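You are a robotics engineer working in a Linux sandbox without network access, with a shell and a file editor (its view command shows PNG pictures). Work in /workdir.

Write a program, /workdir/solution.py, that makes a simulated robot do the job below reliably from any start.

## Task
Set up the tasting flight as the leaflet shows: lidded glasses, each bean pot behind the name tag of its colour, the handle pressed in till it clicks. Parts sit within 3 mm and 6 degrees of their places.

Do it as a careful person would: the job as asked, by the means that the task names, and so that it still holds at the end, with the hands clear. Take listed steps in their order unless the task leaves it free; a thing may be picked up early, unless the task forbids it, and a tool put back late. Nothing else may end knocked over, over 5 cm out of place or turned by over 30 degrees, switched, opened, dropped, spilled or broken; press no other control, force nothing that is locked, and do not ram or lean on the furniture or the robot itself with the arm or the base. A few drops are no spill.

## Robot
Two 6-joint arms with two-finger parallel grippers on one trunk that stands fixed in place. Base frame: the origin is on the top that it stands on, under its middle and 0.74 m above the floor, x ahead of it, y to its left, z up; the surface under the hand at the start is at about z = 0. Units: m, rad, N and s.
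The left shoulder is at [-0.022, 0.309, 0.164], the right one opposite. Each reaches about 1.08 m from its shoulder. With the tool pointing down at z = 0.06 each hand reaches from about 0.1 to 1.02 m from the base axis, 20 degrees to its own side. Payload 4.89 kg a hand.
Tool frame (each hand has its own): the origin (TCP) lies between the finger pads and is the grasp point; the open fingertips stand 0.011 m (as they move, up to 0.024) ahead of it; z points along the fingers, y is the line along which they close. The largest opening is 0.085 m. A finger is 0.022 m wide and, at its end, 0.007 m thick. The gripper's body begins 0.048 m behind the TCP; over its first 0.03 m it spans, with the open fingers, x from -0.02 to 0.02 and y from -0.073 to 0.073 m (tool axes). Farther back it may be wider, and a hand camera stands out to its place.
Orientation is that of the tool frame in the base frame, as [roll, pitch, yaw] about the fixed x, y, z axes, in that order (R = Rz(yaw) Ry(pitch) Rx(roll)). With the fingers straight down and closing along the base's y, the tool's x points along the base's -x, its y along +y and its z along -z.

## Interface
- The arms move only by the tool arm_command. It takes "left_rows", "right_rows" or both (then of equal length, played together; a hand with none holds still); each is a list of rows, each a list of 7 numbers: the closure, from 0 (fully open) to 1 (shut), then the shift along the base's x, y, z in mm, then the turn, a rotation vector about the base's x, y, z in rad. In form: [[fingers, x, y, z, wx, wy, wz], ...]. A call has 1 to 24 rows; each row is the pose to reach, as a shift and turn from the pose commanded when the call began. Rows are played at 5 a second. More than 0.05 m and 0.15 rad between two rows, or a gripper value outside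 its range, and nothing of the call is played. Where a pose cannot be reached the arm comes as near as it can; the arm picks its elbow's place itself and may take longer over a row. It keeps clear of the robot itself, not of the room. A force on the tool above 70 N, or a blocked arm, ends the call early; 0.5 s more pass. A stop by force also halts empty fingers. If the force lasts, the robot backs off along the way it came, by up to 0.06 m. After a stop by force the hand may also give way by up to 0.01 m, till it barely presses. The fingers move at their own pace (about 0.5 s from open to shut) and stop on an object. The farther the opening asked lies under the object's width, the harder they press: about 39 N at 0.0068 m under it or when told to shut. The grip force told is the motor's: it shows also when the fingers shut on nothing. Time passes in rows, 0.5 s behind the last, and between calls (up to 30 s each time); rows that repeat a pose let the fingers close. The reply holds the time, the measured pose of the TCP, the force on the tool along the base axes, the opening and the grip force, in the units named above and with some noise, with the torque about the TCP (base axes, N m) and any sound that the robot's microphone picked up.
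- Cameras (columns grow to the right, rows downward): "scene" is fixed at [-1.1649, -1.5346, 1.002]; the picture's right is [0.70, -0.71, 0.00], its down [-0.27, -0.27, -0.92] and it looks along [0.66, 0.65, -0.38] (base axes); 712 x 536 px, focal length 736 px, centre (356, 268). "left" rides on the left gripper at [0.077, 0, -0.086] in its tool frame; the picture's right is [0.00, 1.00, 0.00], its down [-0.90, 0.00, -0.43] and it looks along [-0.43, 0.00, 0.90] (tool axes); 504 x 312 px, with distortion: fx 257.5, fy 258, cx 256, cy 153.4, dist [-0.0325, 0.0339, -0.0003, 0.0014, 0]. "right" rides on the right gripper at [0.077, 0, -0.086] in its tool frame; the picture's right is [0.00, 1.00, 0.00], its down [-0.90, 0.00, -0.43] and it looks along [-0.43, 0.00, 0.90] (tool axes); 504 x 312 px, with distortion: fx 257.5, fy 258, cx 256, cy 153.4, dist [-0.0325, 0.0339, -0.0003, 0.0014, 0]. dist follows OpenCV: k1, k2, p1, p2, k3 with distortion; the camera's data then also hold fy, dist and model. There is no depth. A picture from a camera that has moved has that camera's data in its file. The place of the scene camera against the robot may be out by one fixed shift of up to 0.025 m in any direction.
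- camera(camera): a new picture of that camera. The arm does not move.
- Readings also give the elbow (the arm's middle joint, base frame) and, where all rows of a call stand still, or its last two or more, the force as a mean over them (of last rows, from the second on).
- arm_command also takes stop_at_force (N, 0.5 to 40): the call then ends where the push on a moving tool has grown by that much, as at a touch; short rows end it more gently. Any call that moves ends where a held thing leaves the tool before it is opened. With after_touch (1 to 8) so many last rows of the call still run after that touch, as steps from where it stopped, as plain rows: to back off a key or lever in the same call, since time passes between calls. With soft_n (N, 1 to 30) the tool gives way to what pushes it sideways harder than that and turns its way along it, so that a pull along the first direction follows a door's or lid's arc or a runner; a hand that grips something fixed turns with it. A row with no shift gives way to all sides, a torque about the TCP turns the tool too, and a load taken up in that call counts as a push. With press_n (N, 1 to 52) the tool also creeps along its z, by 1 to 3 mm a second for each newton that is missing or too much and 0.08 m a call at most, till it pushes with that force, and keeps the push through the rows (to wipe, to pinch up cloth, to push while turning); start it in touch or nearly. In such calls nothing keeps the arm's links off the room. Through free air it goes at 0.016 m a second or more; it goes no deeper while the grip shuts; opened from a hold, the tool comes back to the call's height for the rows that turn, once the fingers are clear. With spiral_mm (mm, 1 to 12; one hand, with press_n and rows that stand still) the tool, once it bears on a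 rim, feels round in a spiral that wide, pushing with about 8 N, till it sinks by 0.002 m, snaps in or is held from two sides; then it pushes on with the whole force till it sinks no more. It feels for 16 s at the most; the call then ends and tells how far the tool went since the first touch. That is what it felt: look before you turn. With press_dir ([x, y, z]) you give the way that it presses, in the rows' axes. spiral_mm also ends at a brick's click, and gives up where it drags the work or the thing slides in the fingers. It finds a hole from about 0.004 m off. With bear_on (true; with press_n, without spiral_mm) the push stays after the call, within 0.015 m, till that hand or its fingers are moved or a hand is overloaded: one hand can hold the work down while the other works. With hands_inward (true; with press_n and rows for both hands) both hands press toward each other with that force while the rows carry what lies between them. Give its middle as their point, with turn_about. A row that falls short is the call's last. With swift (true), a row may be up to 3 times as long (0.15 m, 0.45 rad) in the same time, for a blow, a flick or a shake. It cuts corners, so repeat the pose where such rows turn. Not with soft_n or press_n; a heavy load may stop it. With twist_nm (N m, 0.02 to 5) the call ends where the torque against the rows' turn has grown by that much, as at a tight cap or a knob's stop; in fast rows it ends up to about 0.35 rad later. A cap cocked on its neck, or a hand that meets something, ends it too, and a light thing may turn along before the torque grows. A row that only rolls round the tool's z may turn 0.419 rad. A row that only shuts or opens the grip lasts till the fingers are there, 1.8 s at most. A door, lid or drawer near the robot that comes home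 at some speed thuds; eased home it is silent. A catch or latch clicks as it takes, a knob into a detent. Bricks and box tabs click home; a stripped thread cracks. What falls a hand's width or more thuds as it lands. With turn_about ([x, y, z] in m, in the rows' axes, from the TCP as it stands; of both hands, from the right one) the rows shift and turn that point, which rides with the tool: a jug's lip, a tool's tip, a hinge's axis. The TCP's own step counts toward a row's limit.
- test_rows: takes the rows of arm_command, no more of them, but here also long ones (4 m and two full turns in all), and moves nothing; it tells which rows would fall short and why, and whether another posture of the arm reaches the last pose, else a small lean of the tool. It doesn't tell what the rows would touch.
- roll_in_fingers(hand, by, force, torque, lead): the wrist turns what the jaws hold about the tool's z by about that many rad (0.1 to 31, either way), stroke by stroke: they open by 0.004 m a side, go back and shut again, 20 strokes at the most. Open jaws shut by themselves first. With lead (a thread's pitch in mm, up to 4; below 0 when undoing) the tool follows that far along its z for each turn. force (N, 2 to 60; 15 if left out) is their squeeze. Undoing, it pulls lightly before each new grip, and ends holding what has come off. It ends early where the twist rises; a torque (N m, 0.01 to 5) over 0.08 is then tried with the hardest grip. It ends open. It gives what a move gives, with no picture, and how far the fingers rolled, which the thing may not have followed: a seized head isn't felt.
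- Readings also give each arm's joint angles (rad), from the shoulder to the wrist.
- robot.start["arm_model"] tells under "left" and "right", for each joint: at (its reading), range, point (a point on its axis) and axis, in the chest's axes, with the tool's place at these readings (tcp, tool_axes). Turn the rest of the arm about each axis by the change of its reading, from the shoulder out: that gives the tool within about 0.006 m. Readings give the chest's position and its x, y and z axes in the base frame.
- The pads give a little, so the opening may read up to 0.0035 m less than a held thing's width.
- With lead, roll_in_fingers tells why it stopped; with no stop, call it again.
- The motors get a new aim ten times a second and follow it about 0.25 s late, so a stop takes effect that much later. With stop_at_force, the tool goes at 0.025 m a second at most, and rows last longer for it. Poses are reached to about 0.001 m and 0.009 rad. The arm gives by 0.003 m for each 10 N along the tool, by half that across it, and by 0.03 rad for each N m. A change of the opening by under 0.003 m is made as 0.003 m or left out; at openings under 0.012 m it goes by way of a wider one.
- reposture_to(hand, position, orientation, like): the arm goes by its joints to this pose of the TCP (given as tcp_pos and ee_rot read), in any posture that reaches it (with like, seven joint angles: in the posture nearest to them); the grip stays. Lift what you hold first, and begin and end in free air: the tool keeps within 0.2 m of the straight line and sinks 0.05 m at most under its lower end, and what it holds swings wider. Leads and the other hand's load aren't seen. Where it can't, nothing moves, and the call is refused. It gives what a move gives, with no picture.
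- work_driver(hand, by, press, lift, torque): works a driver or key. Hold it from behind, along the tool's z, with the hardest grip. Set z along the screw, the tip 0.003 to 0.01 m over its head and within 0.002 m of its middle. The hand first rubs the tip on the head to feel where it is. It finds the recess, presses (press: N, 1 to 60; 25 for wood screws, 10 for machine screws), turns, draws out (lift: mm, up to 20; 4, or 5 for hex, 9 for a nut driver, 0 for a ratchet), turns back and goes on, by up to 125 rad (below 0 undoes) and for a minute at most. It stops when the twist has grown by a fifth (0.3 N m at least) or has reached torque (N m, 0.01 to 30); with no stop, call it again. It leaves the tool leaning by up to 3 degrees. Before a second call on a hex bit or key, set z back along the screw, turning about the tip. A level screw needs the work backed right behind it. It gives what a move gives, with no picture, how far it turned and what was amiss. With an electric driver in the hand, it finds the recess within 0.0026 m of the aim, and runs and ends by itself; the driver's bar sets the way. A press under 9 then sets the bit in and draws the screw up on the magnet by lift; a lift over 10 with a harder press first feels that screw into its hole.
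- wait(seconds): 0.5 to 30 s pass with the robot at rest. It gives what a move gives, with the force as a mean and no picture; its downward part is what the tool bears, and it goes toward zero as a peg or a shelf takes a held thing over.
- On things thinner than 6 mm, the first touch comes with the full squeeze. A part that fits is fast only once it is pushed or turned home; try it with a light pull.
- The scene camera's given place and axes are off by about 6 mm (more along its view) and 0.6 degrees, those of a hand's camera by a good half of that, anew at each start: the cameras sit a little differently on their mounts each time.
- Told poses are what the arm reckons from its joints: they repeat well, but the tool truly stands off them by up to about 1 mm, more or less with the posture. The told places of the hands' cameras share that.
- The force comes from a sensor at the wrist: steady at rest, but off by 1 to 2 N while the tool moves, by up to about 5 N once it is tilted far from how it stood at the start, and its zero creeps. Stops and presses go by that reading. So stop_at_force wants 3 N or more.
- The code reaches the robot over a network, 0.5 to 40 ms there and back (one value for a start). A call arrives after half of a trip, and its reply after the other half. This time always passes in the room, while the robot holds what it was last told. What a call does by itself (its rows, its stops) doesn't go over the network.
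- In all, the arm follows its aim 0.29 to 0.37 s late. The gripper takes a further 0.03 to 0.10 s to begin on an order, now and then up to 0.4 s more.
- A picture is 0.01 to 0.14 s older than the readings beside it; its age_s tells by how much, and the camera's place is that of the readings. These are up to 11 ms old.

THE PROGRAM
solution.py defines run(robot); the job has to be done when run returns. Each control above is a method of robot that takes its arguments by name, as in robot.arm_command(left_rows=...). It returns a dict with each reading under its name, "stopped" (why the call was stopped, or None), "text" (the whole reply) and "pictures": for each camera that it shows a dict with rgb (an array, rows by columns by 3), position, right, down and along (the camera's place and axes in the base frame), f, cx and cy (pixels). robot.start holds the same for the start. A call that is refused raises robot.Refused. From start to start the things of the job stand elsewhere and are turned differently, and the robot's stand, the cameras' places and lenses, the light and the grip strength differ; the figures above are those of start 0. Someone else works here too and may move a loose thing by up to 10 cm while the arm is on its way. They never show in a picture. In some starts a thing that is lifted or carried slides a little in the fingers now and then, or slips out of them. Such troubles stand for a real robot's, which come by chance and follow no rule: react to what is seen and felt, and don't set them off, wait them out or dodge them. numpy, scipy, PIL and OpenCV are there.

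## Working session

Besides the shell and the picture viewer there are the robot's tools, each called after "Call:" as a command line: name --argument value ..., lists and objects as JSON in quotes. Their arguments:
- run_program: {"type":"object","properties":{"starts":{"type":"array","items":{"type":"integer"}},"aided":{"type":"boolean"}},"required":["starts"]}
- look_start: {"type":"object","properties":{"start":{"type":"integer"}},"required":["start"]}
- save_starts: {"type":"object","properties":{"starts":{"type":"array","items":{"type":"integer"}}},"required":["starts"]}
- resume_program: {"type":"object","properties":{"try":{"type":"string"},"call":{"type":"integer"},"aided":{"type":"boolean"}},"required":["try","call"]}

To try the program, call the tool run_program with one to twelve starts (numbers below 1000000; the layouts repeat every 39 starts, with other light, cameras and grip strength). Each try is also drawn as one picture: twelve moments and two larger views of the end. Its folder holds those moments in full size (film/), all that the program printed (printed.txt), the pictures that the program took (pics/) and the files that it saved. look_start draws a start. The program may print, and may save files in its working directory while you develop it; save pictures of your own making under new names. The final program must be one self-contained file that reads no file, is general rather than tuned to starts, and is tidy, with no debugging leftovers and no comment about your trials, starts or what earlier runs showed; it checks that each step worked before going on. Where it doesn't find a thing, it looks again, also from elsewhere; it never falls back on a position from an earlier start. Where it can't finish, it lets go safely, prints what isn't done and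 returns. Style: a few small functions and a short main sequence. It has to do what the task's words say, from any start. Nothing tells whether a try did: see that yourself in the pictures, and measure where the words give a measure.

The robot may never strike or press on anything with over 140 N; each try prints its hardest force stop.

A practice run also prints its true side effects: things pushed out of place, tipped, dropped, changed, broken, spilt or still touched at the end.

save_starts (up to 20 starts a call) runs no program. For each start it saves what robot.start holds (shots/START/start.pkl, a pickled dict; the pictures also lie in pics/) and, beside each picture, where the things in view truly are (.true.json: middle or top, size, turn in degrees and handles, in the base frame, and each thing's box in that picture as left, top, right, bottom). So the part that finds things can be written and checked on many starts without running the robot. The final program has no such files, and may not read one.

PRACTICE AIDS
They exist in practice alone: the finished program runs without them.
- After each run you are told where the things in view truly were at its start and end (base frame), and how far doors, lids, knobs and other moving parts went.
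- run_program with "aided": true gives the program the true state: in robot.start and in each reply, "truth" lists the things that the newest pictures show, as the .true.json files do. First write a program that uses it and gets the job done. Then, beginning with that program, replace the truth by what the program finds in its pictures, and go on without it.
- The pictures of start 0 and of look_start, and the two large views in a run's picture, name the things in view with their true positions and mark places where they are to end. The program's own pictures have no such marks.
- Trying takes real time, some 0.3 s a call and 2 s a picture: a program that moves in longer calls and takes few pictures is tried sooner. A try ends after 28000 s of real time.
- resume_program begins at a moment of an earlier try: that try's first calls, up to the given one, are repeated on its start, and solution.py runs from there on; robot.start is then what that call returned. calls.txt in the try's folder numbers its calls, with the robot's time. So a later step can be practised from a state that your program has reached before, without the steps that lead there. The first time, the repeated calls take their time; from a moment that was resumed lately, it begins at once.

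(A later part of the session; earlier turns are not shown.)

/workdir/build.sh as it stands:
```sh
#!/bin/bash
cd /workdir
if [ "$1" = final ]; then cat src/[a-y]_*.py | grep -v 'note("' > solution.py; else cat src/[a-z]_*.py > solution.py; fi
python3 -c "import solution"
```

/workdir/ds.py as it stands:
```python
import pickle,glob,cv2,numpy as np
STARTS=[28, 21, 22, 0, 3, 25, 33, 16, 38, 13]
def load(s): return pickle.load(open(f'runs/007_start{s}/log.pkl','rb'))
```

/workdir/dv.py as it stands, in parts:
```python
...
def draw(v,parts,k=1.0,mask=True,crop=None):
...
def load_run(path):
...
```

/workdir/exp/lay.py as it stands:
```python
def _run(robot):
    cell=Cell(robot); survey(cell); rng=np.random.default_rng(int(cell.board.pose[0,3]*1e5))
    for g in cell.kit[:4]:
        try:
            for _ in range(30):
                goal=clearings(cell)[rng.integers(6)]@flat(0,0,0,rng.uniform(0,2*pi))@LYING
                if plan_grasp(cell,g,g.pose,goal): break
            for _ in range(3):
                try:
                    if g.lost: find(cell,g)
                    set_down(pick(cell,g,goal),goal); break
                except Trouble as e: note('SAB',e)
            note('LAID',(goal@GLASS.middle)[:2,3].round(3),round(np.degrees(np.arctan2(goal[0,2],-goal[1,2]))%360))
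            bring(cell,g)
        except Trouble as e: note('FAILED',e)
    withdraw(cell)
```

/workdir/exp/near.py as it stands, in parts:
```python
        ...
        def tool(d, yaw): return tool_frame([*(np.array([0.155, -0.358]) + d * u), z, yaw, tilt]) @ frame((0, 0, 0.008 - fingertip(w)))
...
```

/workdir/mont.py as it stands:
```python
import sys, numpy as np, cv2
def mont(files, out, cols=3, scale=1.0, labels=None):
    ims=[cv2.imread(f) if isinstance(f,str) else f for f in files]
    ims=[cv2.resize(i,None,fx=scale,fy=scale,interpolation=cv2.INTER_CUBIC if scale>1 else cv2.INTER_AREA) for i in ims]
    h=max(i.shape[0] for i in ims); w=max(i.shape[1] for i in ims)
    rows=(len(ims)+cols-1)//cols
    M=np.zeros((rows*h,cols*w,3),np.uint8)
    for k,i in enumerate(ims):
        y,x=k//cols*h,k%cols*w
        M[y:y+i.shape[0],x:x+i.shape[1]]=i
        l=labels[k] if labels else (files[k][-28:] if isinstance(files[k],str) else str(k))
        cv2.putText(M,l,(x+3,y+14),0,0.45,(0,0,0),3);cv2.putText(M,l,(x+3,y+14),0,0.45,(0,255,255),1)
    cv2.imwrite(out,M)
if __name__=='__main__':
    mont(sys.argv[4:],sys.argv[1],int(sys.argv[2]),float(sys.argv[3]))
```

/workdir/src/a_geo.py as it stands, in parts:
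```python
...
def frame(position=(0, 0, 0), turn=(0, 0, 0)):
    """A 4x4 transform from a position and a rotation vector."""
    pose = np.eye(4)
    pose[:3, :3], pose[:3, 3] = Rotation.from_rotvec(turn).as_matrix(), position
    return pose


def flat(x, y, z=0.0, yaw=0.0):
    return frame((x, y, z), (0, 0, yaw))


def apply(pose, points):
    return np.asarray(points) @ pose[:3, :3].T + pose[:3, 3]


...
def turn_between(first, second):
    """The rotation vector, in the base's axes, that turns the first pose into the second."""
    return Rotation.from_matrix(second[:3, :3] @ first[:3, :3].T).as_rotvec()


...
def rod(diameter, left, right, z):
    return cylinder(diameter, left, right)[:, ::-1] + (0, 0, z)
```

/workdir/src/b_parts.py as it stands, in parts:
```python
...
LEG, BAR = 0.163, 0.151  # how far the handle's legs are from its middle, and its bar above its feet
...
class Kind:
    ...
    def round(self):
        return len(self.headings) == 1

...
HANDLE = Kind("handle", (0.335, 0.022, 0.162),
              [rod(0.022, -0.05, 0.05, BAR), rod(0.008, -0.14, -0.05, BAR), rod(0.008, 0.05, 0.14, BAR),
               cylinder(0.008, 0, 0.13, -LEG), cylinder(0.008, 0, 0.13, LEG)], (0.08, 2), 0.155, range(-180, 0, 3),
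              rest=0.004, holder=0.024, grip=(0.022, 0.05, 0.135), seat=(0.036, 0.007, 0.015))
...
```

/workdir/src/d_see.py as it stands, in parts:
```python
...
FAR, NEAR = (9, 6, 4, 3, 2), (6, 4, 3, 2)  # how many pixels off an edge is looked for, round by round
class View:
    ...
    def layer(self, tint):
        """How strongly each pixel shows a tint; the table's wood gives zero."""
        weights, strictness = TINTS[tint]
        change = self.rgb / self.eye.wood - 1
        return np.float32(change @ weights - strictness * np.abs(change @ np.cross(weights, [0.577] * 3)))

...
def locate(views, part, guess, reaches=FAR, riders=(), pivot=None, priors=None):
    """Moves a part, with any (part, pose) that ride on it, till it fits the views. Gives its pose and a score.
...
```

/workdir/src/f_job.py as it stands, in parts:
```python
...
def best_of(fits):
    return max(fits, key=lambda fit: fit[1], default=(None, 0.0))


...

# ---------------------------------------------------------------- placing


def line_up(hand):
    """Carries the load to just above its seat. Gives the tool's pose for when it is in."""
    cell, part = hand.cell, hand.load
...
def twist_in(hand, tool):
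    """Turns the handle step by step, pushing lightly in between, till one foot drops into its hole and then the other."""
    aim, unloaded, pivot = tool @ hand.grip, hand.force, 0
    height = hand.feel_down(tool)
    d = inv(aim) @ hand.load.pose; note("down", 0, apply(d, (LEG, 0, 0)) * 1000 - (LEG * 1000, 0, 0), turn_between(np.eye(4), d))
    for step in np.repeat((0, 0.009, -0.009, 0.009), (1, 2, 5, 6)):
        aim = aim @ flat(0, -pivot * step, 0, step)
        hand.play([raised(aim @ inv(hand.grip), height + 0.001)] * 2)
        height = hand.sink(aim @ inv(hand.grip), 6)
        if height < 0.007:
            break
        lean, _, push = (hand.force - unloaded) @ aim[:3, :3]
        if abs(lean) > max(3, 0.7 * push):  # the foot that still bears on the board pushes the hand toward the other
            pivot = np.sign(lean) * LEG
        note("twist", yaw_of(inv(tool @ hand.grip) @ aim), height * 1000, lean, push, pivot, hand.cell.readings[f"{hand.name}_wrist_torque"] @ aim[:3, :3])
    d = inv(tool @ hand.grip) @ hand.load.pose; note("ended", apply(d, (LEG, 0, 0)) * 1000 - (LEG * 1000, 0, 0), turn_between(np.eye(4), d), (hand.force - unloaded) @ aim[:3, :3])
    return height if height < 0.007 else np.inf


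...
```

View /workdir/v/a.png

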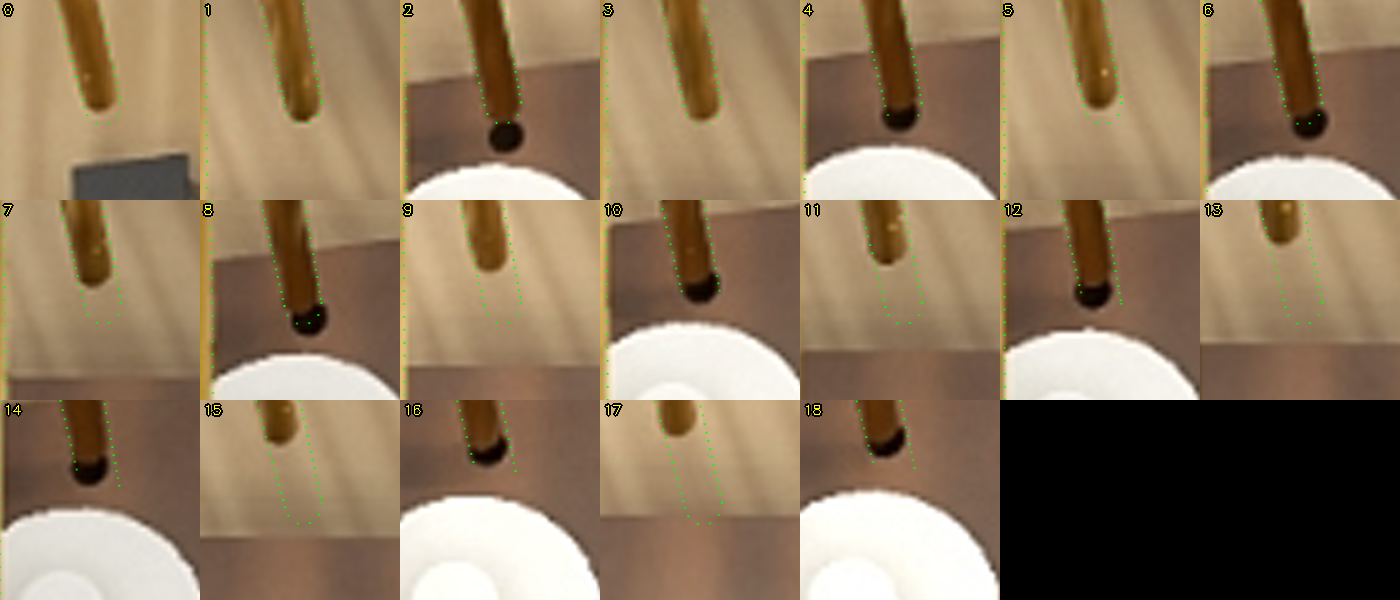

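```bash
cd /workdir && cat > t49.py <<'E'
from dv import *
import sys
V=load_run('runs/'+sys.argv[1])
V=[v for v in V if v.load is not None and v.load.kind is HANDLE]
g0=V[0].l['grip']; bar=flat(0,0,BAR)
ims=[]
for v in V:
    out=[]; h=v.load
    for ld in (h,None):
        v.load=ld
        nom=v.tool@g0; cur=v.tool@v.l['grip']
        pose,score=best_of(locate([v],h,cur@bar@frame(turn=(s,0,0))@inv(bar),NEAR,pivot=cur@bar,priors=(0.002,0.001,0.004,0.05,0.02,0.01)) for s in (0,.05,-.05))
        d=inv(nom)@pose
        out.append(f"{score:.2f} bar {(apply(d,(0,0,BAR))*1000-(0,0,151)).round(1)} turn {(turn_between(np.eye(4),d)*1000).round(0)}")
    print(' | '.join(out))
    h.pose=pose
    if len(ims)<3: ims.append(draw(v,[h],3,False)[:,600:1000])
    if len(ims)==3: ims.append(cv2.cvtColor(cv2.resize((v.layer('brass')*300+80).clip(0,255).astype(np.uint8),None,fx=3,fy=3)[:,600:1000],cv2.COLOR_GRAY2BGR))
mont(ims,'v/a.png',4,1)
E
python3 t49.py 023_start73
```

```text
0.83 bar [-0.5  0.4 -2.9] turn [-20.  13.   1.] | 0.86 bar [-0.1  0.9 -4.4] turn [-11.  -5.  -5.]
0.84 bar [-0.1  1.9 -5.9] turn [ 25. -13.  -4.] | 0.87 bar [ 0.1  2.  -6.5] turn [ 26. -15.  -5.]
0.84 bar [-1.8  0.9 -2.6] turn [ 30. -15.  -2.] | 0.86 bar [-1.2  1.2 -3.6] turn [ 29. -16.  -3.]
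0.85 bar [ 0.1  2.2 -7. ] turn [ 29. -31. -11.] | 0.86 bar [-0.   2.2 -6.7] turn [ 30. -30. -12.]
0.82 bar [-1.1  0.8 -2.8] turn [ 31. -30.  -6.] | 0.85 bar [-0.4  1.3 -4.9] turn [ 30. -33.  -7.]
0.86 bar [ 0.   2.  -6.8] turn [ 31. -53. -15.] | 0.88 bar [ 0.1  2.1 -7. ] turn [ 32. -53. -16.]
0.83 bar [-1.3  0.7 -2.9] turn [ 33. -52. -10.] | 0.85 bar [-0.8  1.1 -4.1] turn [ 33. -53. -12.]
0.86 bar [ 0.1  1.8 -6.5] turn [ 42. -66. -12.] | 0.87 bar [ 0.2  2.1 -7. ] turn [ 43. -67. -14.]
0.85 bar [-1.5  1.  -2.9] turn [ 45. -65. -10.] | 0.86 bar [-1.2  1.2 -3.6] turn [ 45. -65. -10.]
0.86 bar [ 0.3  2.3 -6.9] turn [ 49. -79. -19.] | 0.87 bar [ 0.3  2.4 -7.1] turn [ 49. -79. -19.]
0.83 bar [-1.3  1.2 -3.4] turn [ 49. -76. -14.] | 0.84 bar [-1.1  1.4 -4.1] turn [ 49. -77. -14.]
0.87 bar [ 0.4  2.  -7.3] turn [ 43. -90. -24.] | 0.87 bar [ 0.5  2.1 -7.3] turn [ 44. -90. -25.]
0.85 bar [-1.2  0.9 -3.1] turn [ 45. -87. -21.] | 0.86 bar [-0.9  1.  -4. ] turn [ 45. -88. -21.]
0.84 bar [ 0.6  2.2 -7.3] turn [  47. -105.  -30.] | 0.85 bar [ 0.5  2.3 -7.1] turn [  48. -105.  -32.]
0.83 bar [-0.6  1.1 -3.6] turn [  46. -101.  -27.] | 0.84 bar [-0.5  1.2 -3.8] turn [  46. -102.  -27.]
0.84 bar [ -1.5   3.4 -10.6] turn [  31. -131.  -39.] | 0.85 bar [-2.3  2.9 -8.3] turn [  33. -127.  -37.]
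0.86 bar [-2.6  2.2 -8.3] turn [  35. -135.  -34.] | 0.87 bar [-2.5  2.2 -8.3] turn [  34. -134.  -33.]
0.86 bar [ -1.8   3.  -11.3] turn [  34. -147.  -40.] | 0.87 bar [ -2.1   2.8 -10.5] turn [  35. -145.  -40.]
0.87 bar [-2.5  2.2 -8.1] turn [  33. -144.  -36.] | 0.88 bar [-2.5  2.1 -7.8] turn [  32. -144.  -35.]
```

View /workdir/v/a.png

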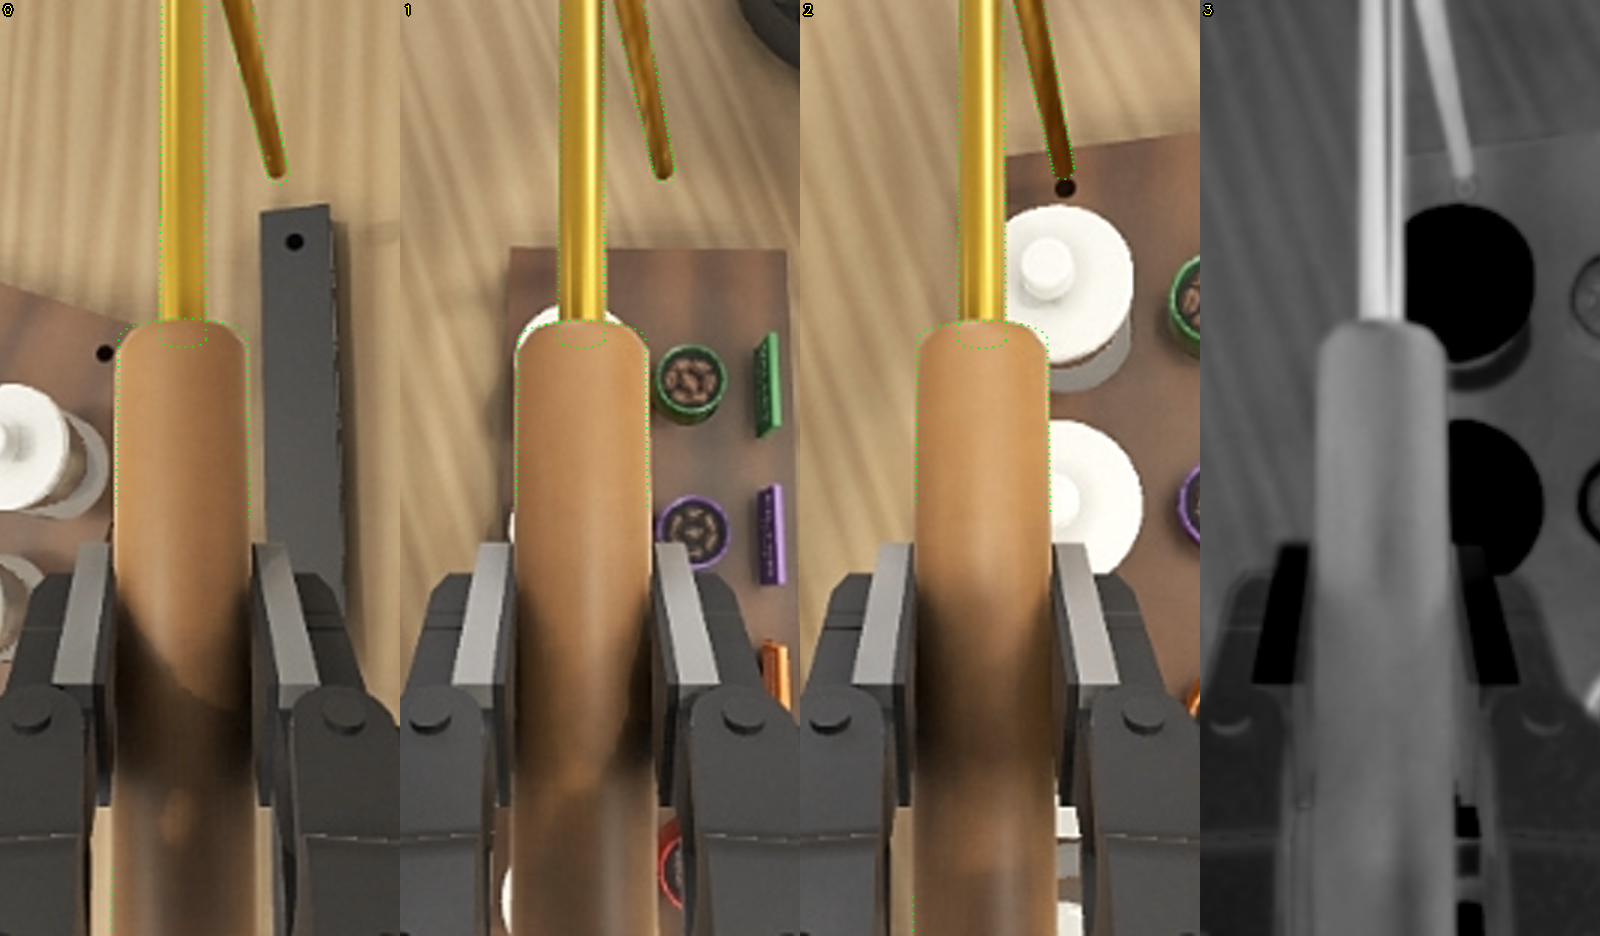

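```bash
cd /workdir && python3 - <<'E'
import re
p='src/b_parts.py'; s=open(p).read()
s=s.replace("[rod(0.022, -0.05, 0.05, BAR), rod(0.008, -0.14","[rod(0.0213, -0.05, 0.05, BAR), rod(0.008, -0.14"); open(p,'w').write(s)
p='src/f_job.py'; s=open(p).read()
s=s.replace('''    for step in np.repeat((0, 0.009, -0.009, 0.009), (1, 2, 5, 6)):
        aim = aim @ flat(0, -pivot * step, 0, step)
''','''    for along, step in np.repeat([(0, 0), (0, TWIST), (0, -TWIST), (NUDGE, 0), (0, TWIST), (-2 * NUDGE, 0), (0, -TWIST)],
                                 (1, 2, 4, 1, 4, 1, 4), 0):
        aim = aim @ flat(0 if pivot else along, -pivot * step, 0, step)
''')
s=s.replace('''# ---------------------------------------------------------------- placing

''','''# ---------------------------------------------------------------- placing

TWIST, NUDGE = 0.009, 0.0012  # the steps in which the handle is turned and shifted while its feet feel for their holes

''')
open(p,'w').write(s)
E
python3 t49.py 023_start73; ./build.sh
```

```text
0.82 bar [-1.6 -0.4  0.6] turn [-21.  24.   4.] | 0.85 bar [-1.   0.3 -1.6] turn [-11.   4.  -3.]
0.84 bar [-1.   1.1 -2.6] turn [22.  4. -0.] | 0.87 bar [-0.9  1.4 -3.5] turn [28. -9. -4.]
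0.82 bar [-2.4  0.3  0.3] turn [ 31. -10.  -1.] | 0.84 bar [-1.5  1.  -2.8] turn [ 30. -14.  -3.]
0.86 bar [-1.   1.3 -3.4] turn [ 32. -25. -10.] | 0.88 bar [-0.8  1.6 -4. ] turn [ 32. -26. -11.]
0.80 bar [-2.   0.1  0.1] turn [ 32. -26.  -4.] | 0.83 bar [-0.6  1.2 -3.9] turn [ 32. -31.  -8.]
0.85 bar [-1.1  1.2 -3.3] turn [ 34. -48. -14.] | 0.88 bar [-0.8  1.4 -4.2] turn [ 34. -50. -15.]
0.82 bar [-2.2 -0.   0.2] turn [ 35. -48.  -9.] | 0.82 bar [-0.7  1.1 -3.9] turn [ 35. -53. -13.]
0.85 bar [-1.1  1.  -3. ] turn [ 45. -61. -11.] | 0.88 bar [-0.7  1.3 -4.2] turn [ 45. -63. -12.]
0.82 bar [-2.5  0.2  0.4] turn [ 47. -60.  -8.] | 0.85 bar [-1.6  0.9 -2.2] turn [ 46. -63. -11.]
0.86 bar [-0.9  1.5 -3.3] turn [ 51. -72. -17.] | 0.87 bar [-0.5  1.7 -4.2] turn [ 52. -74. -18.]
0.82 bar [-2.2  0.5 -0.3] turn [ 50. -69. -12.] | 0.81 bar [-0.9  1.5 -4.1] turn [ 50. -73. -16.]
0.87 bar [-0.7  1.2 -3.7] turn [ 46. -85. -23.] | 0.88 bar [-0.5  1.4 -4.2] turn [ 47. -85. -24.]
0.82 bar [-2.3  0.1  0.1] turn [ 47. -83. -19.] | 0.82 bar [-1.3  0.8 -2.6] turn [ 46. -86. -22.]
0.86 bar [-0.6  1.4 -3.8] turn [ 49. -99. -28.] | 0.87 bar [-0.4  1.6 -4.2] turn [  50. -101.  -31.]
0.80 bar [-1.6  0.4 -0.5] turn [ 48. -98. -25.] | 0.80 bar [-0.5  1.2 -3.4] turn [  48. -100.  -28.]
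0.86 bar [-2.7  2.6 -6.9] turn [  35. -125.  -37.] | 0.88 bar [-2.7  2.6 -6.9] turn [  34. -124.  -37.]
0.85 bar [-3.6  1.5 -5.2] turn [  37. -130.  -32.] | 0.84 bar [-3.   1.9 -6.6] turn [  36. -131.  -33.]
0.88 bar [-3.   2.1 -7.7] turn [  37. -142.  -39.] | 0.88 bar [-3.   2.1 -7.5] turn [  37. -141.  -39.]
0.85 bar [-3.7  1.3 -4.4] turn [  35. -139.  -34.] | 0.84 bar [-3.1  1.8 -6.2] turn [  34. -141.  -36.]
```

Call:
run_program --starts '[64,108,130,111,112,74,115,94]'

```text
start 64: the program ran to its end; ended at 1172 s after 787 calls; force stops 0; side effects: none; picture: runs/024_start64/film.png
truly, at the start (base frame, m): flight board middle [0.184, 0.199, 0.011], turned 10.0 degrees; tasting glass middle [0.227, 0.407, 0.03], turned -70.0 degrees; aroma lid middle [0.395, 0.392, 0.014], turned -81.0 degrees; red bean pot middle [0.354, -0.055, 0.016], turned -116.0 degrees; red name tag middle [0.453, -0.168, 0.023], turned -82.0 degrees; tasting glass middle [0.21, 0.487, 0.03], turned -84.0 degrees; aroma lid middle [0.383, 0.483, 0.014], turned -76.0 degrees; orange bean pot middle [0.251, -0.135, 0.016], turned -38.0 degrees; orange name tag middle [0.508, -0.16, 0.023], turned -82.0 degrees; tasting glass middle [0.308, 0.395, 0.03], turned -82.0 degrees; aroma lid middle [0.474, 0.419, 0.014], turned -88.0 degrees; purple bean pot middle [0.397, -0.217, 0.016], turned 39.0 degrees; purple name tag middle [0.443, -0.104, 0.023], turned -82.0 degrees; tasting glass middle [0.306, 0.481, 0.03], turned -72.0 degrees; aroma lid middle [0.352, 0.577, 0.014], turned -107.0 degrees; green bean pot middle [0.187, -0.217, 0.016], turned 65.0 degrees
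truly, at the end (base frame, m): flight board middle [0.183, 0.198, 0.011], turned 10.0 degrees; tasting glass middle [0.074, 0.216, 0.042], turned -127.0 degrees; aroma lid middle [0.144, 0.227, 0.079], turned -123.0 degrees; red bean pot middle [0.083, 0.163, 0.029], turned -159.0 degrees; red name tag middle [0.09, 0.127, 0.03], turned 10.0 degrees; tasting glass middle [0.143, 0.227, 0.042], turned 163.0 degrees; aroma lid middle [0.212, 0.239, 0.079], turned -119.0 degrees; orange bean pot middle [0.152, 0.174, 0.029], turned -22.0 degrees; orange name tag middle [0.158, 0.139, 0.03], turned 10.0 degrees; tasting glass middle [0.281, 0.251, 0.042], turned -151.0 degrees; aroma lid middle [0.075, 0.215, 0.079], turned -108.0 degrees; purple bean pot middle [0.221, 0.187, 0.029], turned 132.0 degrees; purple name tag middle [0.227, 0.151, 0.03], turned 10.0 degrees; tasting glass middle [0.211, 0.239, 0.042], turned -137.0 degrees; aroma lid middle [0.281, 0.251, 0.079], turned -155.0 degrees; green bean pot middle [0.29, 0.199, 0.029], turned 61.0 degrees
[141 p22] TROUBLE glass the glass slipped out of the fingers
[165 p28] STAND [0.31  0.08  0.024] False
[236 p34] STAND [0.58 0.14 0.  ] True
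[402 p50] TROUBLE glass the glass slipped out of the fingers
[428 p56] STAND [0.31  0.08  0.024] False
[488 p62] STAND [0.58 0.14 0.  ] True
[509 p62] TROUBLE glass the glass slipped out of the fingers
[1080 p150] TROUBLE handle the handle did not go in
[1149 p153] PRESSED snap [ 0.1971  0.2377 -1.8833] [-3.6, -10.5, 52.1]
The tasting flight is set up.
left 0 real 2434 cpu 93 sim 1171.8

start 108: the program ran to its end; ended at 728 s after 514 calls; force stops 0; side effects: none; picture: runs/024_start108/film.png
truly, at the start (base frame, m): flight board middle [0.247, 0.219, 0.011], turned -5.0 degrees; tasting glass middle [0.291, 0.366, 0.03], turned -88.0 degrees; aroma lid middle [0.445, 0.331, 0.014], turned -98.0 degrees; red bean pot middle [0.289, -0.108, 0.016], turned -68.0 degrees; red name tag middle [0.352, -0.252, 0.023], turned -97.0 degrees; tasting glass middle [0.236, 0.474, 0.03], turned -128.0 degrees; aroma lid middle [0.451, 0.443, 0.014], turned -106.0 degrees; orange bean pot middle [0.098, -0.028, 0.016], turned -22.0 degrees; orange name tag middle [0.408, -0.259, 0.023], turned -97.0 degrees; tasting glass middle [0.371, 0.349, 0.03], turned -80.0 degrees; aroma lid middle [0.532, 0.328, 0.014], turned 63.0 degrees; purple bean pot middle [0.253, -0.282, 0.016], turned 166.0 degrees; purple name tag middle [0.36, -0.189, 0.023], turned -97.0 degrees; tasting glass middle [0.377, 0.455, 0.03], turned -103.0 degrees; aroma lid middle [0.561, 0.409, 0.014], turned -70.0 degrees; green bean pot middle [0.236, -0.172, 0.016], turned 62.0 degrees
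truly, at the end (base frame, m): flight board middle [0.235, 0.221, 0.011], turned -5.0 degrees; tasting glass middle [0.204, 0.26, 0.042], turned -121.0 degrees; aroma lid middle [0.204, 0.261, 0.079], turned -149.0 degrees; aroma lid middle [0.273, 0.254, 0.079], turned -6.0 degrees; orange bean pot middle [0.199, 0.207, 0.029], turned -98.0 degrees; orange name tag middle [0.196, 0.171, 0.03], turned -5.0 degrees; tasting glass middle [0.273, 0.254, 0.042], turned -55.0 degrees; aroma lid middle [0.134, 0.267, 0.079], turned 126.0 degrees; purple bean pot middle [0.269, 0.201, 0.029], turned 31.0 degrees; purple name tag middle [0.265, 0.165, 0.03], turned -5.0 degrees; tasting glass middle [0.343, 0.247, 0.042], turned -131.0 degrees; aroma lid middle [0.343, 0.248, 0.079], turned -60.0 degrees; green bean pot middle [0.339, 0.194, 0.029], turned 123.0 degrees; green name tag middle [0.336, 0.158, 0.03], turned -5.0 degrees; carry handle middle [0.239, 0.257, 0.087], turned 175.0 degrees
[407 p73] SLID orange pot 9.32
[705 p119] PRESSED snap [ 0.1892 -0.5107 -2.0833] [-4.4, -9.1, 51.5]
The tasting flight is set up.
left 0 real 1519 cpu 56 sim 727.6

start 130: the program ran to its end; ended at 758 s after 541 calls; force stops 0; side effects: none; picture: runs/024_start130/film.png
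truly, at the start (base frame, m): flight board middle [0.261, -0.106, 0.011], turned 68.0 degrees; tasting glass middle [0.155, 0.133, 0.03], turned -116.0 degrees; aroma lid middle [0.36, 0.141, 0.014], turned -71.0 degrees; red bean pot middle [0.334, -0.364, 0.016], turned -144.0 degrees; red name tag middle [0.399, -0.434, 0.023], turned -88.0 degrees; tasting glass middle [0.117, 0.239, 0.03], turned -80.0 degrees; aroma lid middle [0.35, 0.263, 0.014], turned -71.0 degrees; orange bean pot middle [0.155, -0.358, 0.016], turned -26.0 degrees; orange name tag middle [0.454, -0.432, 0.023], turned -88.0 degrees; tasting glass middle [0.285, 0.143, 0.03], turned -96.0 degrees; aroma lid middle [0.507, 0.075, 0.014], turned -70.0 degrees; purple bean pot middle [0.325, -0.443, 0.016], turned 108.0 degrees; purple name tag middle [0.396, -0.37, 0.023], turned -88.0 degrees; tasting glass middle [0.238, 0.274, 0.03], turned -96.0 degrees; aroma lid middle [0.457, 0.283, 0.014], turned -60.0 degrees; green bean pot middle [0.203, -0.478, 0.016], turned 45.0 degrees
truly, at the end (base frame, m): flight board middle [0.261, -0.106, 0.011], turned 68.0 degrees; tasting glass middle [0.241, -0.06, 0.042], turned -138.0 degrees; aroma lid middle [0.241, -0.059, 0.079], turned -71.0 degrees; red bean pot middle [0.237, -0.21, 0.029], turned -168.0 degrees; red name tag middle [0.272, -0.223, 0.03], turned 67.0 degrees; tasting glass middle [0.187, -0.189, 0.042], turned -124.0 degrees; aroma lid middle [0.188, -0.189, 0.079], turned -101.0 degrees; orange bean pot middle [0.264, -0.145, 0.029], turned -94.0 degrees; orange name tag middle [0.298, -0.159, 0.03], turned 68.0 degrees; tasting glass middle [0.267, 0.005, 0.042], turned -74.0 degrees; aroma lid middle [0.215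, -0.124, 0.079], turned 13.0 degrees; purple bean pot middle [0.29, -0.08, 0.029], turned 102.0 degrees; purple name tag middle [0.324, -0.093, 0.03], turned 68.0 degrees; tasting glass middle [0.214, -0.125, 0.042], turned -110.0 degrees; aroma lid middle [0.267, 0.006, 0.079], turned -128.0 degrees; green bean pot middle [0.317, -0.015, 0.029], turned 11.0 degrees
[73 p14] NOT FOUND green pot
[411 p72] TROUBLE orange pot the right hand did not arrive: right hand would fall short: row 19, 20 (row 19: the arm would meet the robot's body; shor
[731 p122] PRESSED snap [-0.8022 -0.2027 -1.7833] [-6.6, 12.6, 52.4]
The tasting flight is set up.
left 0 real 1514 cpu 68 sim 757.6

start 111: the program ran to its end; ended at 495 s after 394 calls; force stops 0; side effects: tf pot3 is still touched; picture: runs/024_start111/film.png
truly, at the start (base frame, m): flight board middle [0.222, -0.203, 0.011], turned 171.0 degrees; tasting glass middle [0.236, 0.035, 0.03], turned -123.0 degrees; aroma lid middle [0.356, 0.117, 0.014], turned -123.0 degrees; red bean pot middle [0.368, -0.347, 0.016], turned -75.0 degrees; red name tag middle [0.397, -0.534, 0.023], turned -93.0 degrees; tasting glass middle [0.149, 0.129, 0.03], turned -76.0 degrees; aroma lid middle [0.448, 0.04, 0.014], turned -114.0 degrees; orange bean pot middle [0.22, -0.352, 0.016], turned -109.0 degrees; orange name tag middle [0.453, -0.536, 0.023], turned -93.0 degrees; tasting glass middle [0.278, -0.048, 0.03], turned -72.0 degrees; aroma lid middle [0.536, 0.032, 0.014], turned -84.0 degrees; purple bean pot middle [0.312, -0.511, 0.016], turned -176.0 degrees; purple name tag middle [0.4, -0.47, 0.023], turned -93.0 degrees; tasting glass middle [0.358, 0.021, 0.03], turned -93.0 degrees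; aroma lid middle [0.513, 0.134, 0.014], turned -147.0 degrees; green bean pot middle [0.145, -0.495, 0.016], turned 78.0 degrees
truly, at the end (base frame, m): flight board middle [0.222, -0.203, 0.011], turned 171.0 degrees; tasting glass middle [0.32, -0.255, 0.042], turned -132.0 degrees; aroma lid middle [0.181, -0.233, 0.079], turned -117.0 degrees; red bean pot middle [0.328, -0.202, 0.029], turned 14.0 degrees; red name tag middle [0.397, -0.534, 0.023], turned -93.0 degrees; tasting glass middle [0.251, -0.244, 0.042], turned -54.0 degrees; aroma lid middle [0.112, -0.222, 0.079], turned -137.0 degrees; orange bean pot middle [0.259, -0.19, 0.029], turned -27.0 degrees; orange name tag middle [0.453, -0.536, 0.023], turned -93.0 degrees; tasting glass middle [0.112, -0.223, 0.042], turned -58.0 degrees; aroma lid middle [0.25, -0.244, 0.079], turned -108.0 degrees; purple bean pot middle [0.189, -0.18, 0.029], turned -65.0 degrees; purple name tag middle [0.4, -0.47, 0.023], turned -93.0 degrees; tasting glass middle [0.181, -0.233, 0.042], turned -118.0 degrees; aroma lid middle [0.32, -0.255, 0.079], turned 174.0 degrees; green bean pot middle [0.145, -0.495, 0.02], turned 79.0 degrees
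[475 p83] TROUBLE green pot the right hand did not arrive: right hand would fall short: row 1, 2, 3, 4, 5 (row 1: the arm would meet the robot's body;
[477 p83] TROUBLE green pot the right hand did not arrive: right hand would fall short: row 1, 2, 3, 4, 5 (row 1: the arm would meet the robot's body;
[478 p83] TROUBLE green pot the right hand did not arrive: right hand would fall short: row 1, 2, 3, 4, 5 (row 1: the arm would meet the robot's body;
[480 p83] TROUBLE green pot the right hand did not arrive: right hand would fall short: row 1, 2, 3, 4, 5 (row 1: the arm would meet the robot's body;
[481 p83] TROUBLE green pot the right hand did not arrive: right hand would fall short: row 1, 2, 3, 4, 5 (row 1: the arm would meet the robot's body;
[484 p83] TROUBLE green pot the right hand did not arrive: right hand would fall short: row 1, 2, 3, 4, 5 (row 1: the arm would meet the robot's body;
[485 p83] TROUBLE green pot the right hand did not arrive: right hand would fall short: row 1, 2, 3, 4, 5 (row 1: the arm would meet the robot's body;
[488 p83] TROUBLE green pot the right hand did not arrive: right hand would fall short: row 1, 2, 3, 4, 5 (row 1: the arm would meet the robot's body;
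[489 p83] TROUBLE green pot the right hand did not arrive: right hand would fall short: row 1, 2, 3, 4, 5 (row 1: the arm would meet the robot's body;
[491 p83] TROUBLE green pot the right hand did not arrive: right hand would fall short: row 1, 2, 3, 4, 5 (row 1: the arm would meet the robot's body;
Stopped: the green pot could not be put in place. Not in place: green pot, red tag, orange tag, purple tag, green tag, handle
left 6 real 962 cpu 63 sim 492.5

start 112: the program ran to its end; ended at 840 s after 565 calls; force stops 0; side effects: none; picture: runs/024_start112/film.png
truly, at the start (base frame, m): flight board middle [0.233, -0.069, 0.011], turned -98.0 degrees; tasting glass middle [0.078, 0.169, 0.03], turned -78.0 degrees; aroma lid middle [0.303, 0.213, 0.014], turned 175.0 degrees; red bean pot middle [0.321, -0.287, 0.016], turned -77.0 degrees; red name tag middle [0.429, -0.349, 0.023], turned -75.0 degrees; tasting glass middle [0.021, 0.236, 0.03], turned -62.0 degrees; aroma lid middle [0.253, 0.285, 0.014], turned -54.0 degrees; orange name tag middle [0.483, -0.334, 0.023], turned -75.0 degrees; tasting glass middle [0.166, 0.174, 0.03], turned -71.0 degrees; aroma lid middle [0.38, 0.257, 0.014], turned -85.0 degrees; purple bean pot middle [0.364, -0.392, 0.016], turned 74.0 degrees; purple name tag middle [0.413, -0.287, 0.023], turned -75.0 degrees; tasting glass middle [0.12, 0.258, 0.03], turned -52.0 degrees; aroma lid middle [0.347, 0.347, 0.014], turned 68.0 degrees; green name tag middle [0.467, -0.273, 0.023], turned -75.0 degrees; carry handle middle [0.406, -0.011, 0.085], turned -75.0 degrees
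truly, at the end (base frame, m): flight board middle [0.233, -0.069, 0.011], turned -98.0 degrees; tasting glass middle [0.273, -0.04, 0.042], turned -49.0 degrees; aroma lid middle [0.253, -0.178, 0.079], turned 100.0 degrees; red bean pot middle [0.231, 0.037, 0.029], turned -87.0 degrees; red name tag middle [0.195, 0.043, 0.03], turned -98.0 degrees; tasting glass middle [0.284, 0.03, 0.042], turned -138.0 degrees; aroma lid middle [0.263, -0.109, 0.079], turned -108.0 degrees; orange bean pot middle [0.221, -0.032, 0.029], turned 87.0 degrees; orange name tag middle [0.183, -0.027, 0.03], turned -98.0 degrees; tasting glass middle [0.253, -0.178, 0.042], turned -79.0 degrees; aroma lid middle [0.284, 0.029, 0.079], turned -123.0 degrees; purple bean pot middle [0.21, -0.101, 0.029], turned 81.0 degrees; purple name tag middle [0.175, -0.095, 0.03], turned -98.0 degrees; tasting glass middle [0.263, -0.109, 0.042], turned -75.0 degrees; aroma lid middle [0.273, -0.04, 0.079], turned -42.0 degrees; green bean pot middle [0.2, -0.171, 0.029], turned -133.0 degrees
[815 p119] PRESSED snap [-0.7278  0.1244 -2.0833] [-9.3, -8.5, 50.0]
The tasting flight is set up.
left 0 real 1736 cpu 62 sim 839.5

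start 74: the program ran to its end; ended at 1305 s after 925 calls; force stops 0; side effects: none; picture: runs/024_start74/film.png
truly, at the start (base frame, m): flight board middle [0.262, 0.12, 0.011], turned 128.0 degrees; tasting glass middle [0.222, 0.403, 0.03], turned -95.0 degrees; aroma lid middle [0.393, 0.417, 0.014], turned -78.0 degrees; red bean pot middle [0.363, -0.104, 0.016], turned -120.0 degrees; red name tag middle [0.436, -0.174, 0.023], turned -85.0 degrees; tasting glass middle [0.229, 0.521, 0.03], turned -46.0 degrees; aroma lid middle [0.394, 0.511, 0.014], turned -83.0 degrees; orange bean pot middle [0.278, -0.13, 0.016], turned 16.0 degrees; orange name tag middle [0.492, -0.169, 0.023], turned -85.0 degrees; tasting glass middle [0.294, 0.367, 0.03], turned -86.0 degrees; aroma lid middle [0.505, 0.395, 0.014], turned -90.0 degrees; purple bean pot middle [0.351, -0.17, 0.016], turned 52.0 degrees; purple name tag middle [0.431, -0.11, 0.023], turned -85.0 degrees; tasting glass middle [0.298, 0.441, 0.03], turned -70.0 degrees; aroma lid middle [0.474, 0.51, 0.014], turned -110.0 degrees; green bean pot middle [0.258, -0.226, 0.016], turned 59.0 degrees
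truly, at the end (base frame, m): flight board middle [0.262, 0.121, 0.011], turned 128.0 degrees; tasting glass middle [0.256, 0.071, 0.042], turned 48.0 degrees; aroma lid middle [0.17, 0.182, 0.079], turned -145.0 degrees; red bean pot middle [0.34, 0.048, 0.029], turned -143.0 degrees; red name tag middle [0.37, 0.071, 0.03], turned 128.0 degrees; tasting glass middle [0.299, 0.015, 0.042], turned -91.0 degrees; aroma lid middle [0.256, 0.07, 0.079], turned -173.0 degrees; orange bean pot middle [0.298, 0.103, 0.029], turned -73.0 degrees; orange name tag middle [0.327, 0.126, 0.03], turned 128.0 degrees; tasting glass middle [0.17, 0.181, 0.042], turned -146.0 degrees; aroma lid middle [0.298, 0.015, 0.079], turned -150.0 degrees; purple bean pot middle [0.255, 0.159, 0.029], turned -40.0 degrees; tasting glass middle [0.213, 0.126, 0.042], turned -160.0 degrees; aroma lid middle [0.212, 0.126, 0.079], turned 175.0 degrees; green bean pot middle [0.212, 0.214, 0.029], turned 89.0 degrees; carry handle middle [0.409, 0.358, 0.008], turned 179.0 degrees
[365 p64] TROUBLE red pot the red pot is not where it was
[434 p77] SLID orange pot 2.62
[762 p122] TROUBLE handle the handle did not go in
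[816 p124] TROUBLE handle the handle did not go in
[871 p126] TROUBLE handle the handle did not go in
[925 p128] TROUBLE handle the handle did not go in
[981 p130] TROUBLE handle the handle did not go in
[1035 p132] TROUBLE handle the handle did not go in
[1090 p134] TROUBLE handle the handle did not go in
[1145 p136] TROUBLE handle the handle did not go in
[1199 p138] TROUBLE handle the handle did not go in
[1254 p140] TROUBLE handle the handle did not go in
Stopped: the handle could not be put in place. Not in place: handle
left 1 real 3712 cpu 69 sim 1305.2

start 115: the program ran to its end; ended at 813 s after 549 calls; force stops 0; side effects: none; picture: runs/024_start115/film.png
truly, at the start (base frame, m): flight board middle [0.295, -0.059, 0.011], turned 90.0 degrees; tasting glass middle [0.108, 0.121, 0.03], turned -59.0 degrees; aroma lid middle [0.392, 0.197, 0.014], turned -172.0 degrees; red bean pot middle [0.349, -0.307, 0.016], turned -108.0 degrees; red name tag middle [0.421, -0.4, 0.023], turned -87.0 degrees; tasting glass middle [0.179, 0.247, 0.03], turned -55.0 degrees; aroma lid middle [0.385, 0.292, 0.014], turned -84.0 degrees; orange name tag middle [0.477, -0.397, 0.023], turned -87.0 degrees; tasting glass middle [0.315, 0.188, 0.03], turned -91.0 degrees; aroma lid middle [0.488, 0.168, 0.014], turned -82.0 degrees; purple bean pot middle [0.259, -0.346, 0.016], turned 27.0 degrees; purple name tag middle [0.418, -0.336, 0.023], turned -87.0 degrees; tasting glass middle [0.212, 0.166, 0.03], turned -81.0 degrees; aroma lid middle [0.462, 0.286, 0.014], turned -79.0 degrees; green name tag middle [0.473, -0.333, 0.023], turned -87.0 degrees; carry handle middle [0.465, -0.065, 0.085], turned -87.0 degrees
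truly, at the end (base frame, m): flight board middle [0.295, -0.059, 0.011], turned 90.0 degrees; tasting glass middle [0.259, -0.094, 0.042], turned -6.0 degrees; aroma lid middle [0.259, -0.094, 0.079], turned 144.0 degrees; red bean pot middle [0.312, -0.164, 0.029], turned -104.0 degrees; red name tag middle [0.349, -0.163, 0.03], turned 90.0 degrees; tasting glass middle [0.259, -0.163, 0.042], turned -108.0 degrees; aroma lid middle [0.259, -0.024, 0.079], turned -166.0 degrees; orange bean pot middle [0.312, -0.094, 0.029], turned -101.0 degrees; orange name tag middle [0.349, -0.094, 0.03], turned 90.0 degrees; tasting glass middle [0.258, 0.046, 0.042], turned -53.0 degrees; aroma lid middle [0.259, -0.163, 0.079], turned -97.0 degrees; purple bean pot middle [0.312, -0.024, 0.029], turned 29.0 degrees; purple name tag middle [0.348, -0.024, 0.03], turned 90.0 degrees; tasting glass middle [0.258, -0.024, 0.042], turned -81.0 degrees; aroma lid middle [0.258, 0.046, 0.079], turned -161.0 degrees; green bean pot middle [0.311, 0.046, 0.029], turned 169.0 degrees
[789 p119] PRESSED snap [ 0.3378  0.3658 -1.7833] [-8.9, -6.4, 51.2]
The tasting flight is set up.
left 0 real 1528 cpu 62 sim 812.8

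start 94: the program ran to its end; ended at 736 s after 502 calls; force stops 0; side effects: none; picture: runs/024_start94/film.png
truly, at the start (base frame, m): flight board middle [0.315, 0.138, 0.011], turned -95.0 degrees; tasting glass middle [0.272, 0.407, 0.03], turned -133.0 degrees; aroma lid middle [0.446, 0.358, 0.014], turned -86.0 degrees; red bean pot middle [0.272, -0.1, 0.016], turned -122.0 degrees; red name tag middle [0.326, -0.197, 0.023], turned -100.0 degrees; tasting glass middle [0.17, 0.478, 0.03], turned -135.0 degrees; aroma lid middle [0.41, 0.522, 0.014], turned -125.0 degrees; orange name tag middle [0.381, -0.207, 0.023], turned -100.0 degrees; tasting glass middle [0.363, 0.374, 0.03], turned -116.0 degrees; aroma lid middle [0.542, 0.355, 0.014], turned -87.0 degrees; purple bean pot middle [0.264, -0.179, 0.016], turned 2.0 degrees; purple name tag middle [0.338, -0.134, 0.023], turned -100.0 degrees; tasting glass middle [0.312, 0.508, 0.03], turned -89.0 degrees; aroma lid middle [0.482, 0.455, 0.014], turned -81.0 degrees; green bean pot middle [0.159, -0.085, 0.016], turned 59.0 degrees; green name tag middle [0.393, -0.144, 0.023], turned -100.0 degrees
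truly, at the end (base frame, m): flight board middle [0.315, 0.137, 0.011], turned -94.0 degrees; tasting glass middle [0.348, 0.1, 0.042], turned 161.0 degrees; aroma lid middle [0.359, 0.239, 0.079], turned -135.0 degrees; red bean pot middle [0.306, 0.244, 0.029], turned -83.0 degrees; red name tag middle [0.269, 0.245, 0.03], turned -94.0 degrees; tasting glass middle [0.359, 0.239, 0.042], turned 85.0 degrees; aroma lid middle [0.343, 0.03, 0.079], turned 148.0 degrees; orange bean pot middle [0.301, 0.173, 0.029], turned 137.0 degrees; orange name tag middle [0.264, 0.176, 0.03], turned -94.0 degrees; tasting glass middle [0.343, 0.031, 0.042], turned 150.0 degrees; aroma lid middle [0.354, 0.169, 0.079], turned 178.0 degrees; purple bean pot middle [0.296, 0.104, 0.029], turned 30.0 degrees; purple name tag middle [0.259, 0.106, 0.03], turned -94.0 degrees; tasting glass middle [0.354, 0.17, 0.042], turned 155.0 degrees; aroma lid middle [0.349, 0.1, 0.079], turned -131.0 degrees; green bean pot middle [0.29, 0.034, 0.029], turned 143.0 degrees
[708 p119] PRESSED snap [-0.2595  0.1861 -2.2833] [-6.9, -9.1, 51.4]
The tasting flight is set up.
left 0 real 1504 cpu 62 sim 736.4
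```

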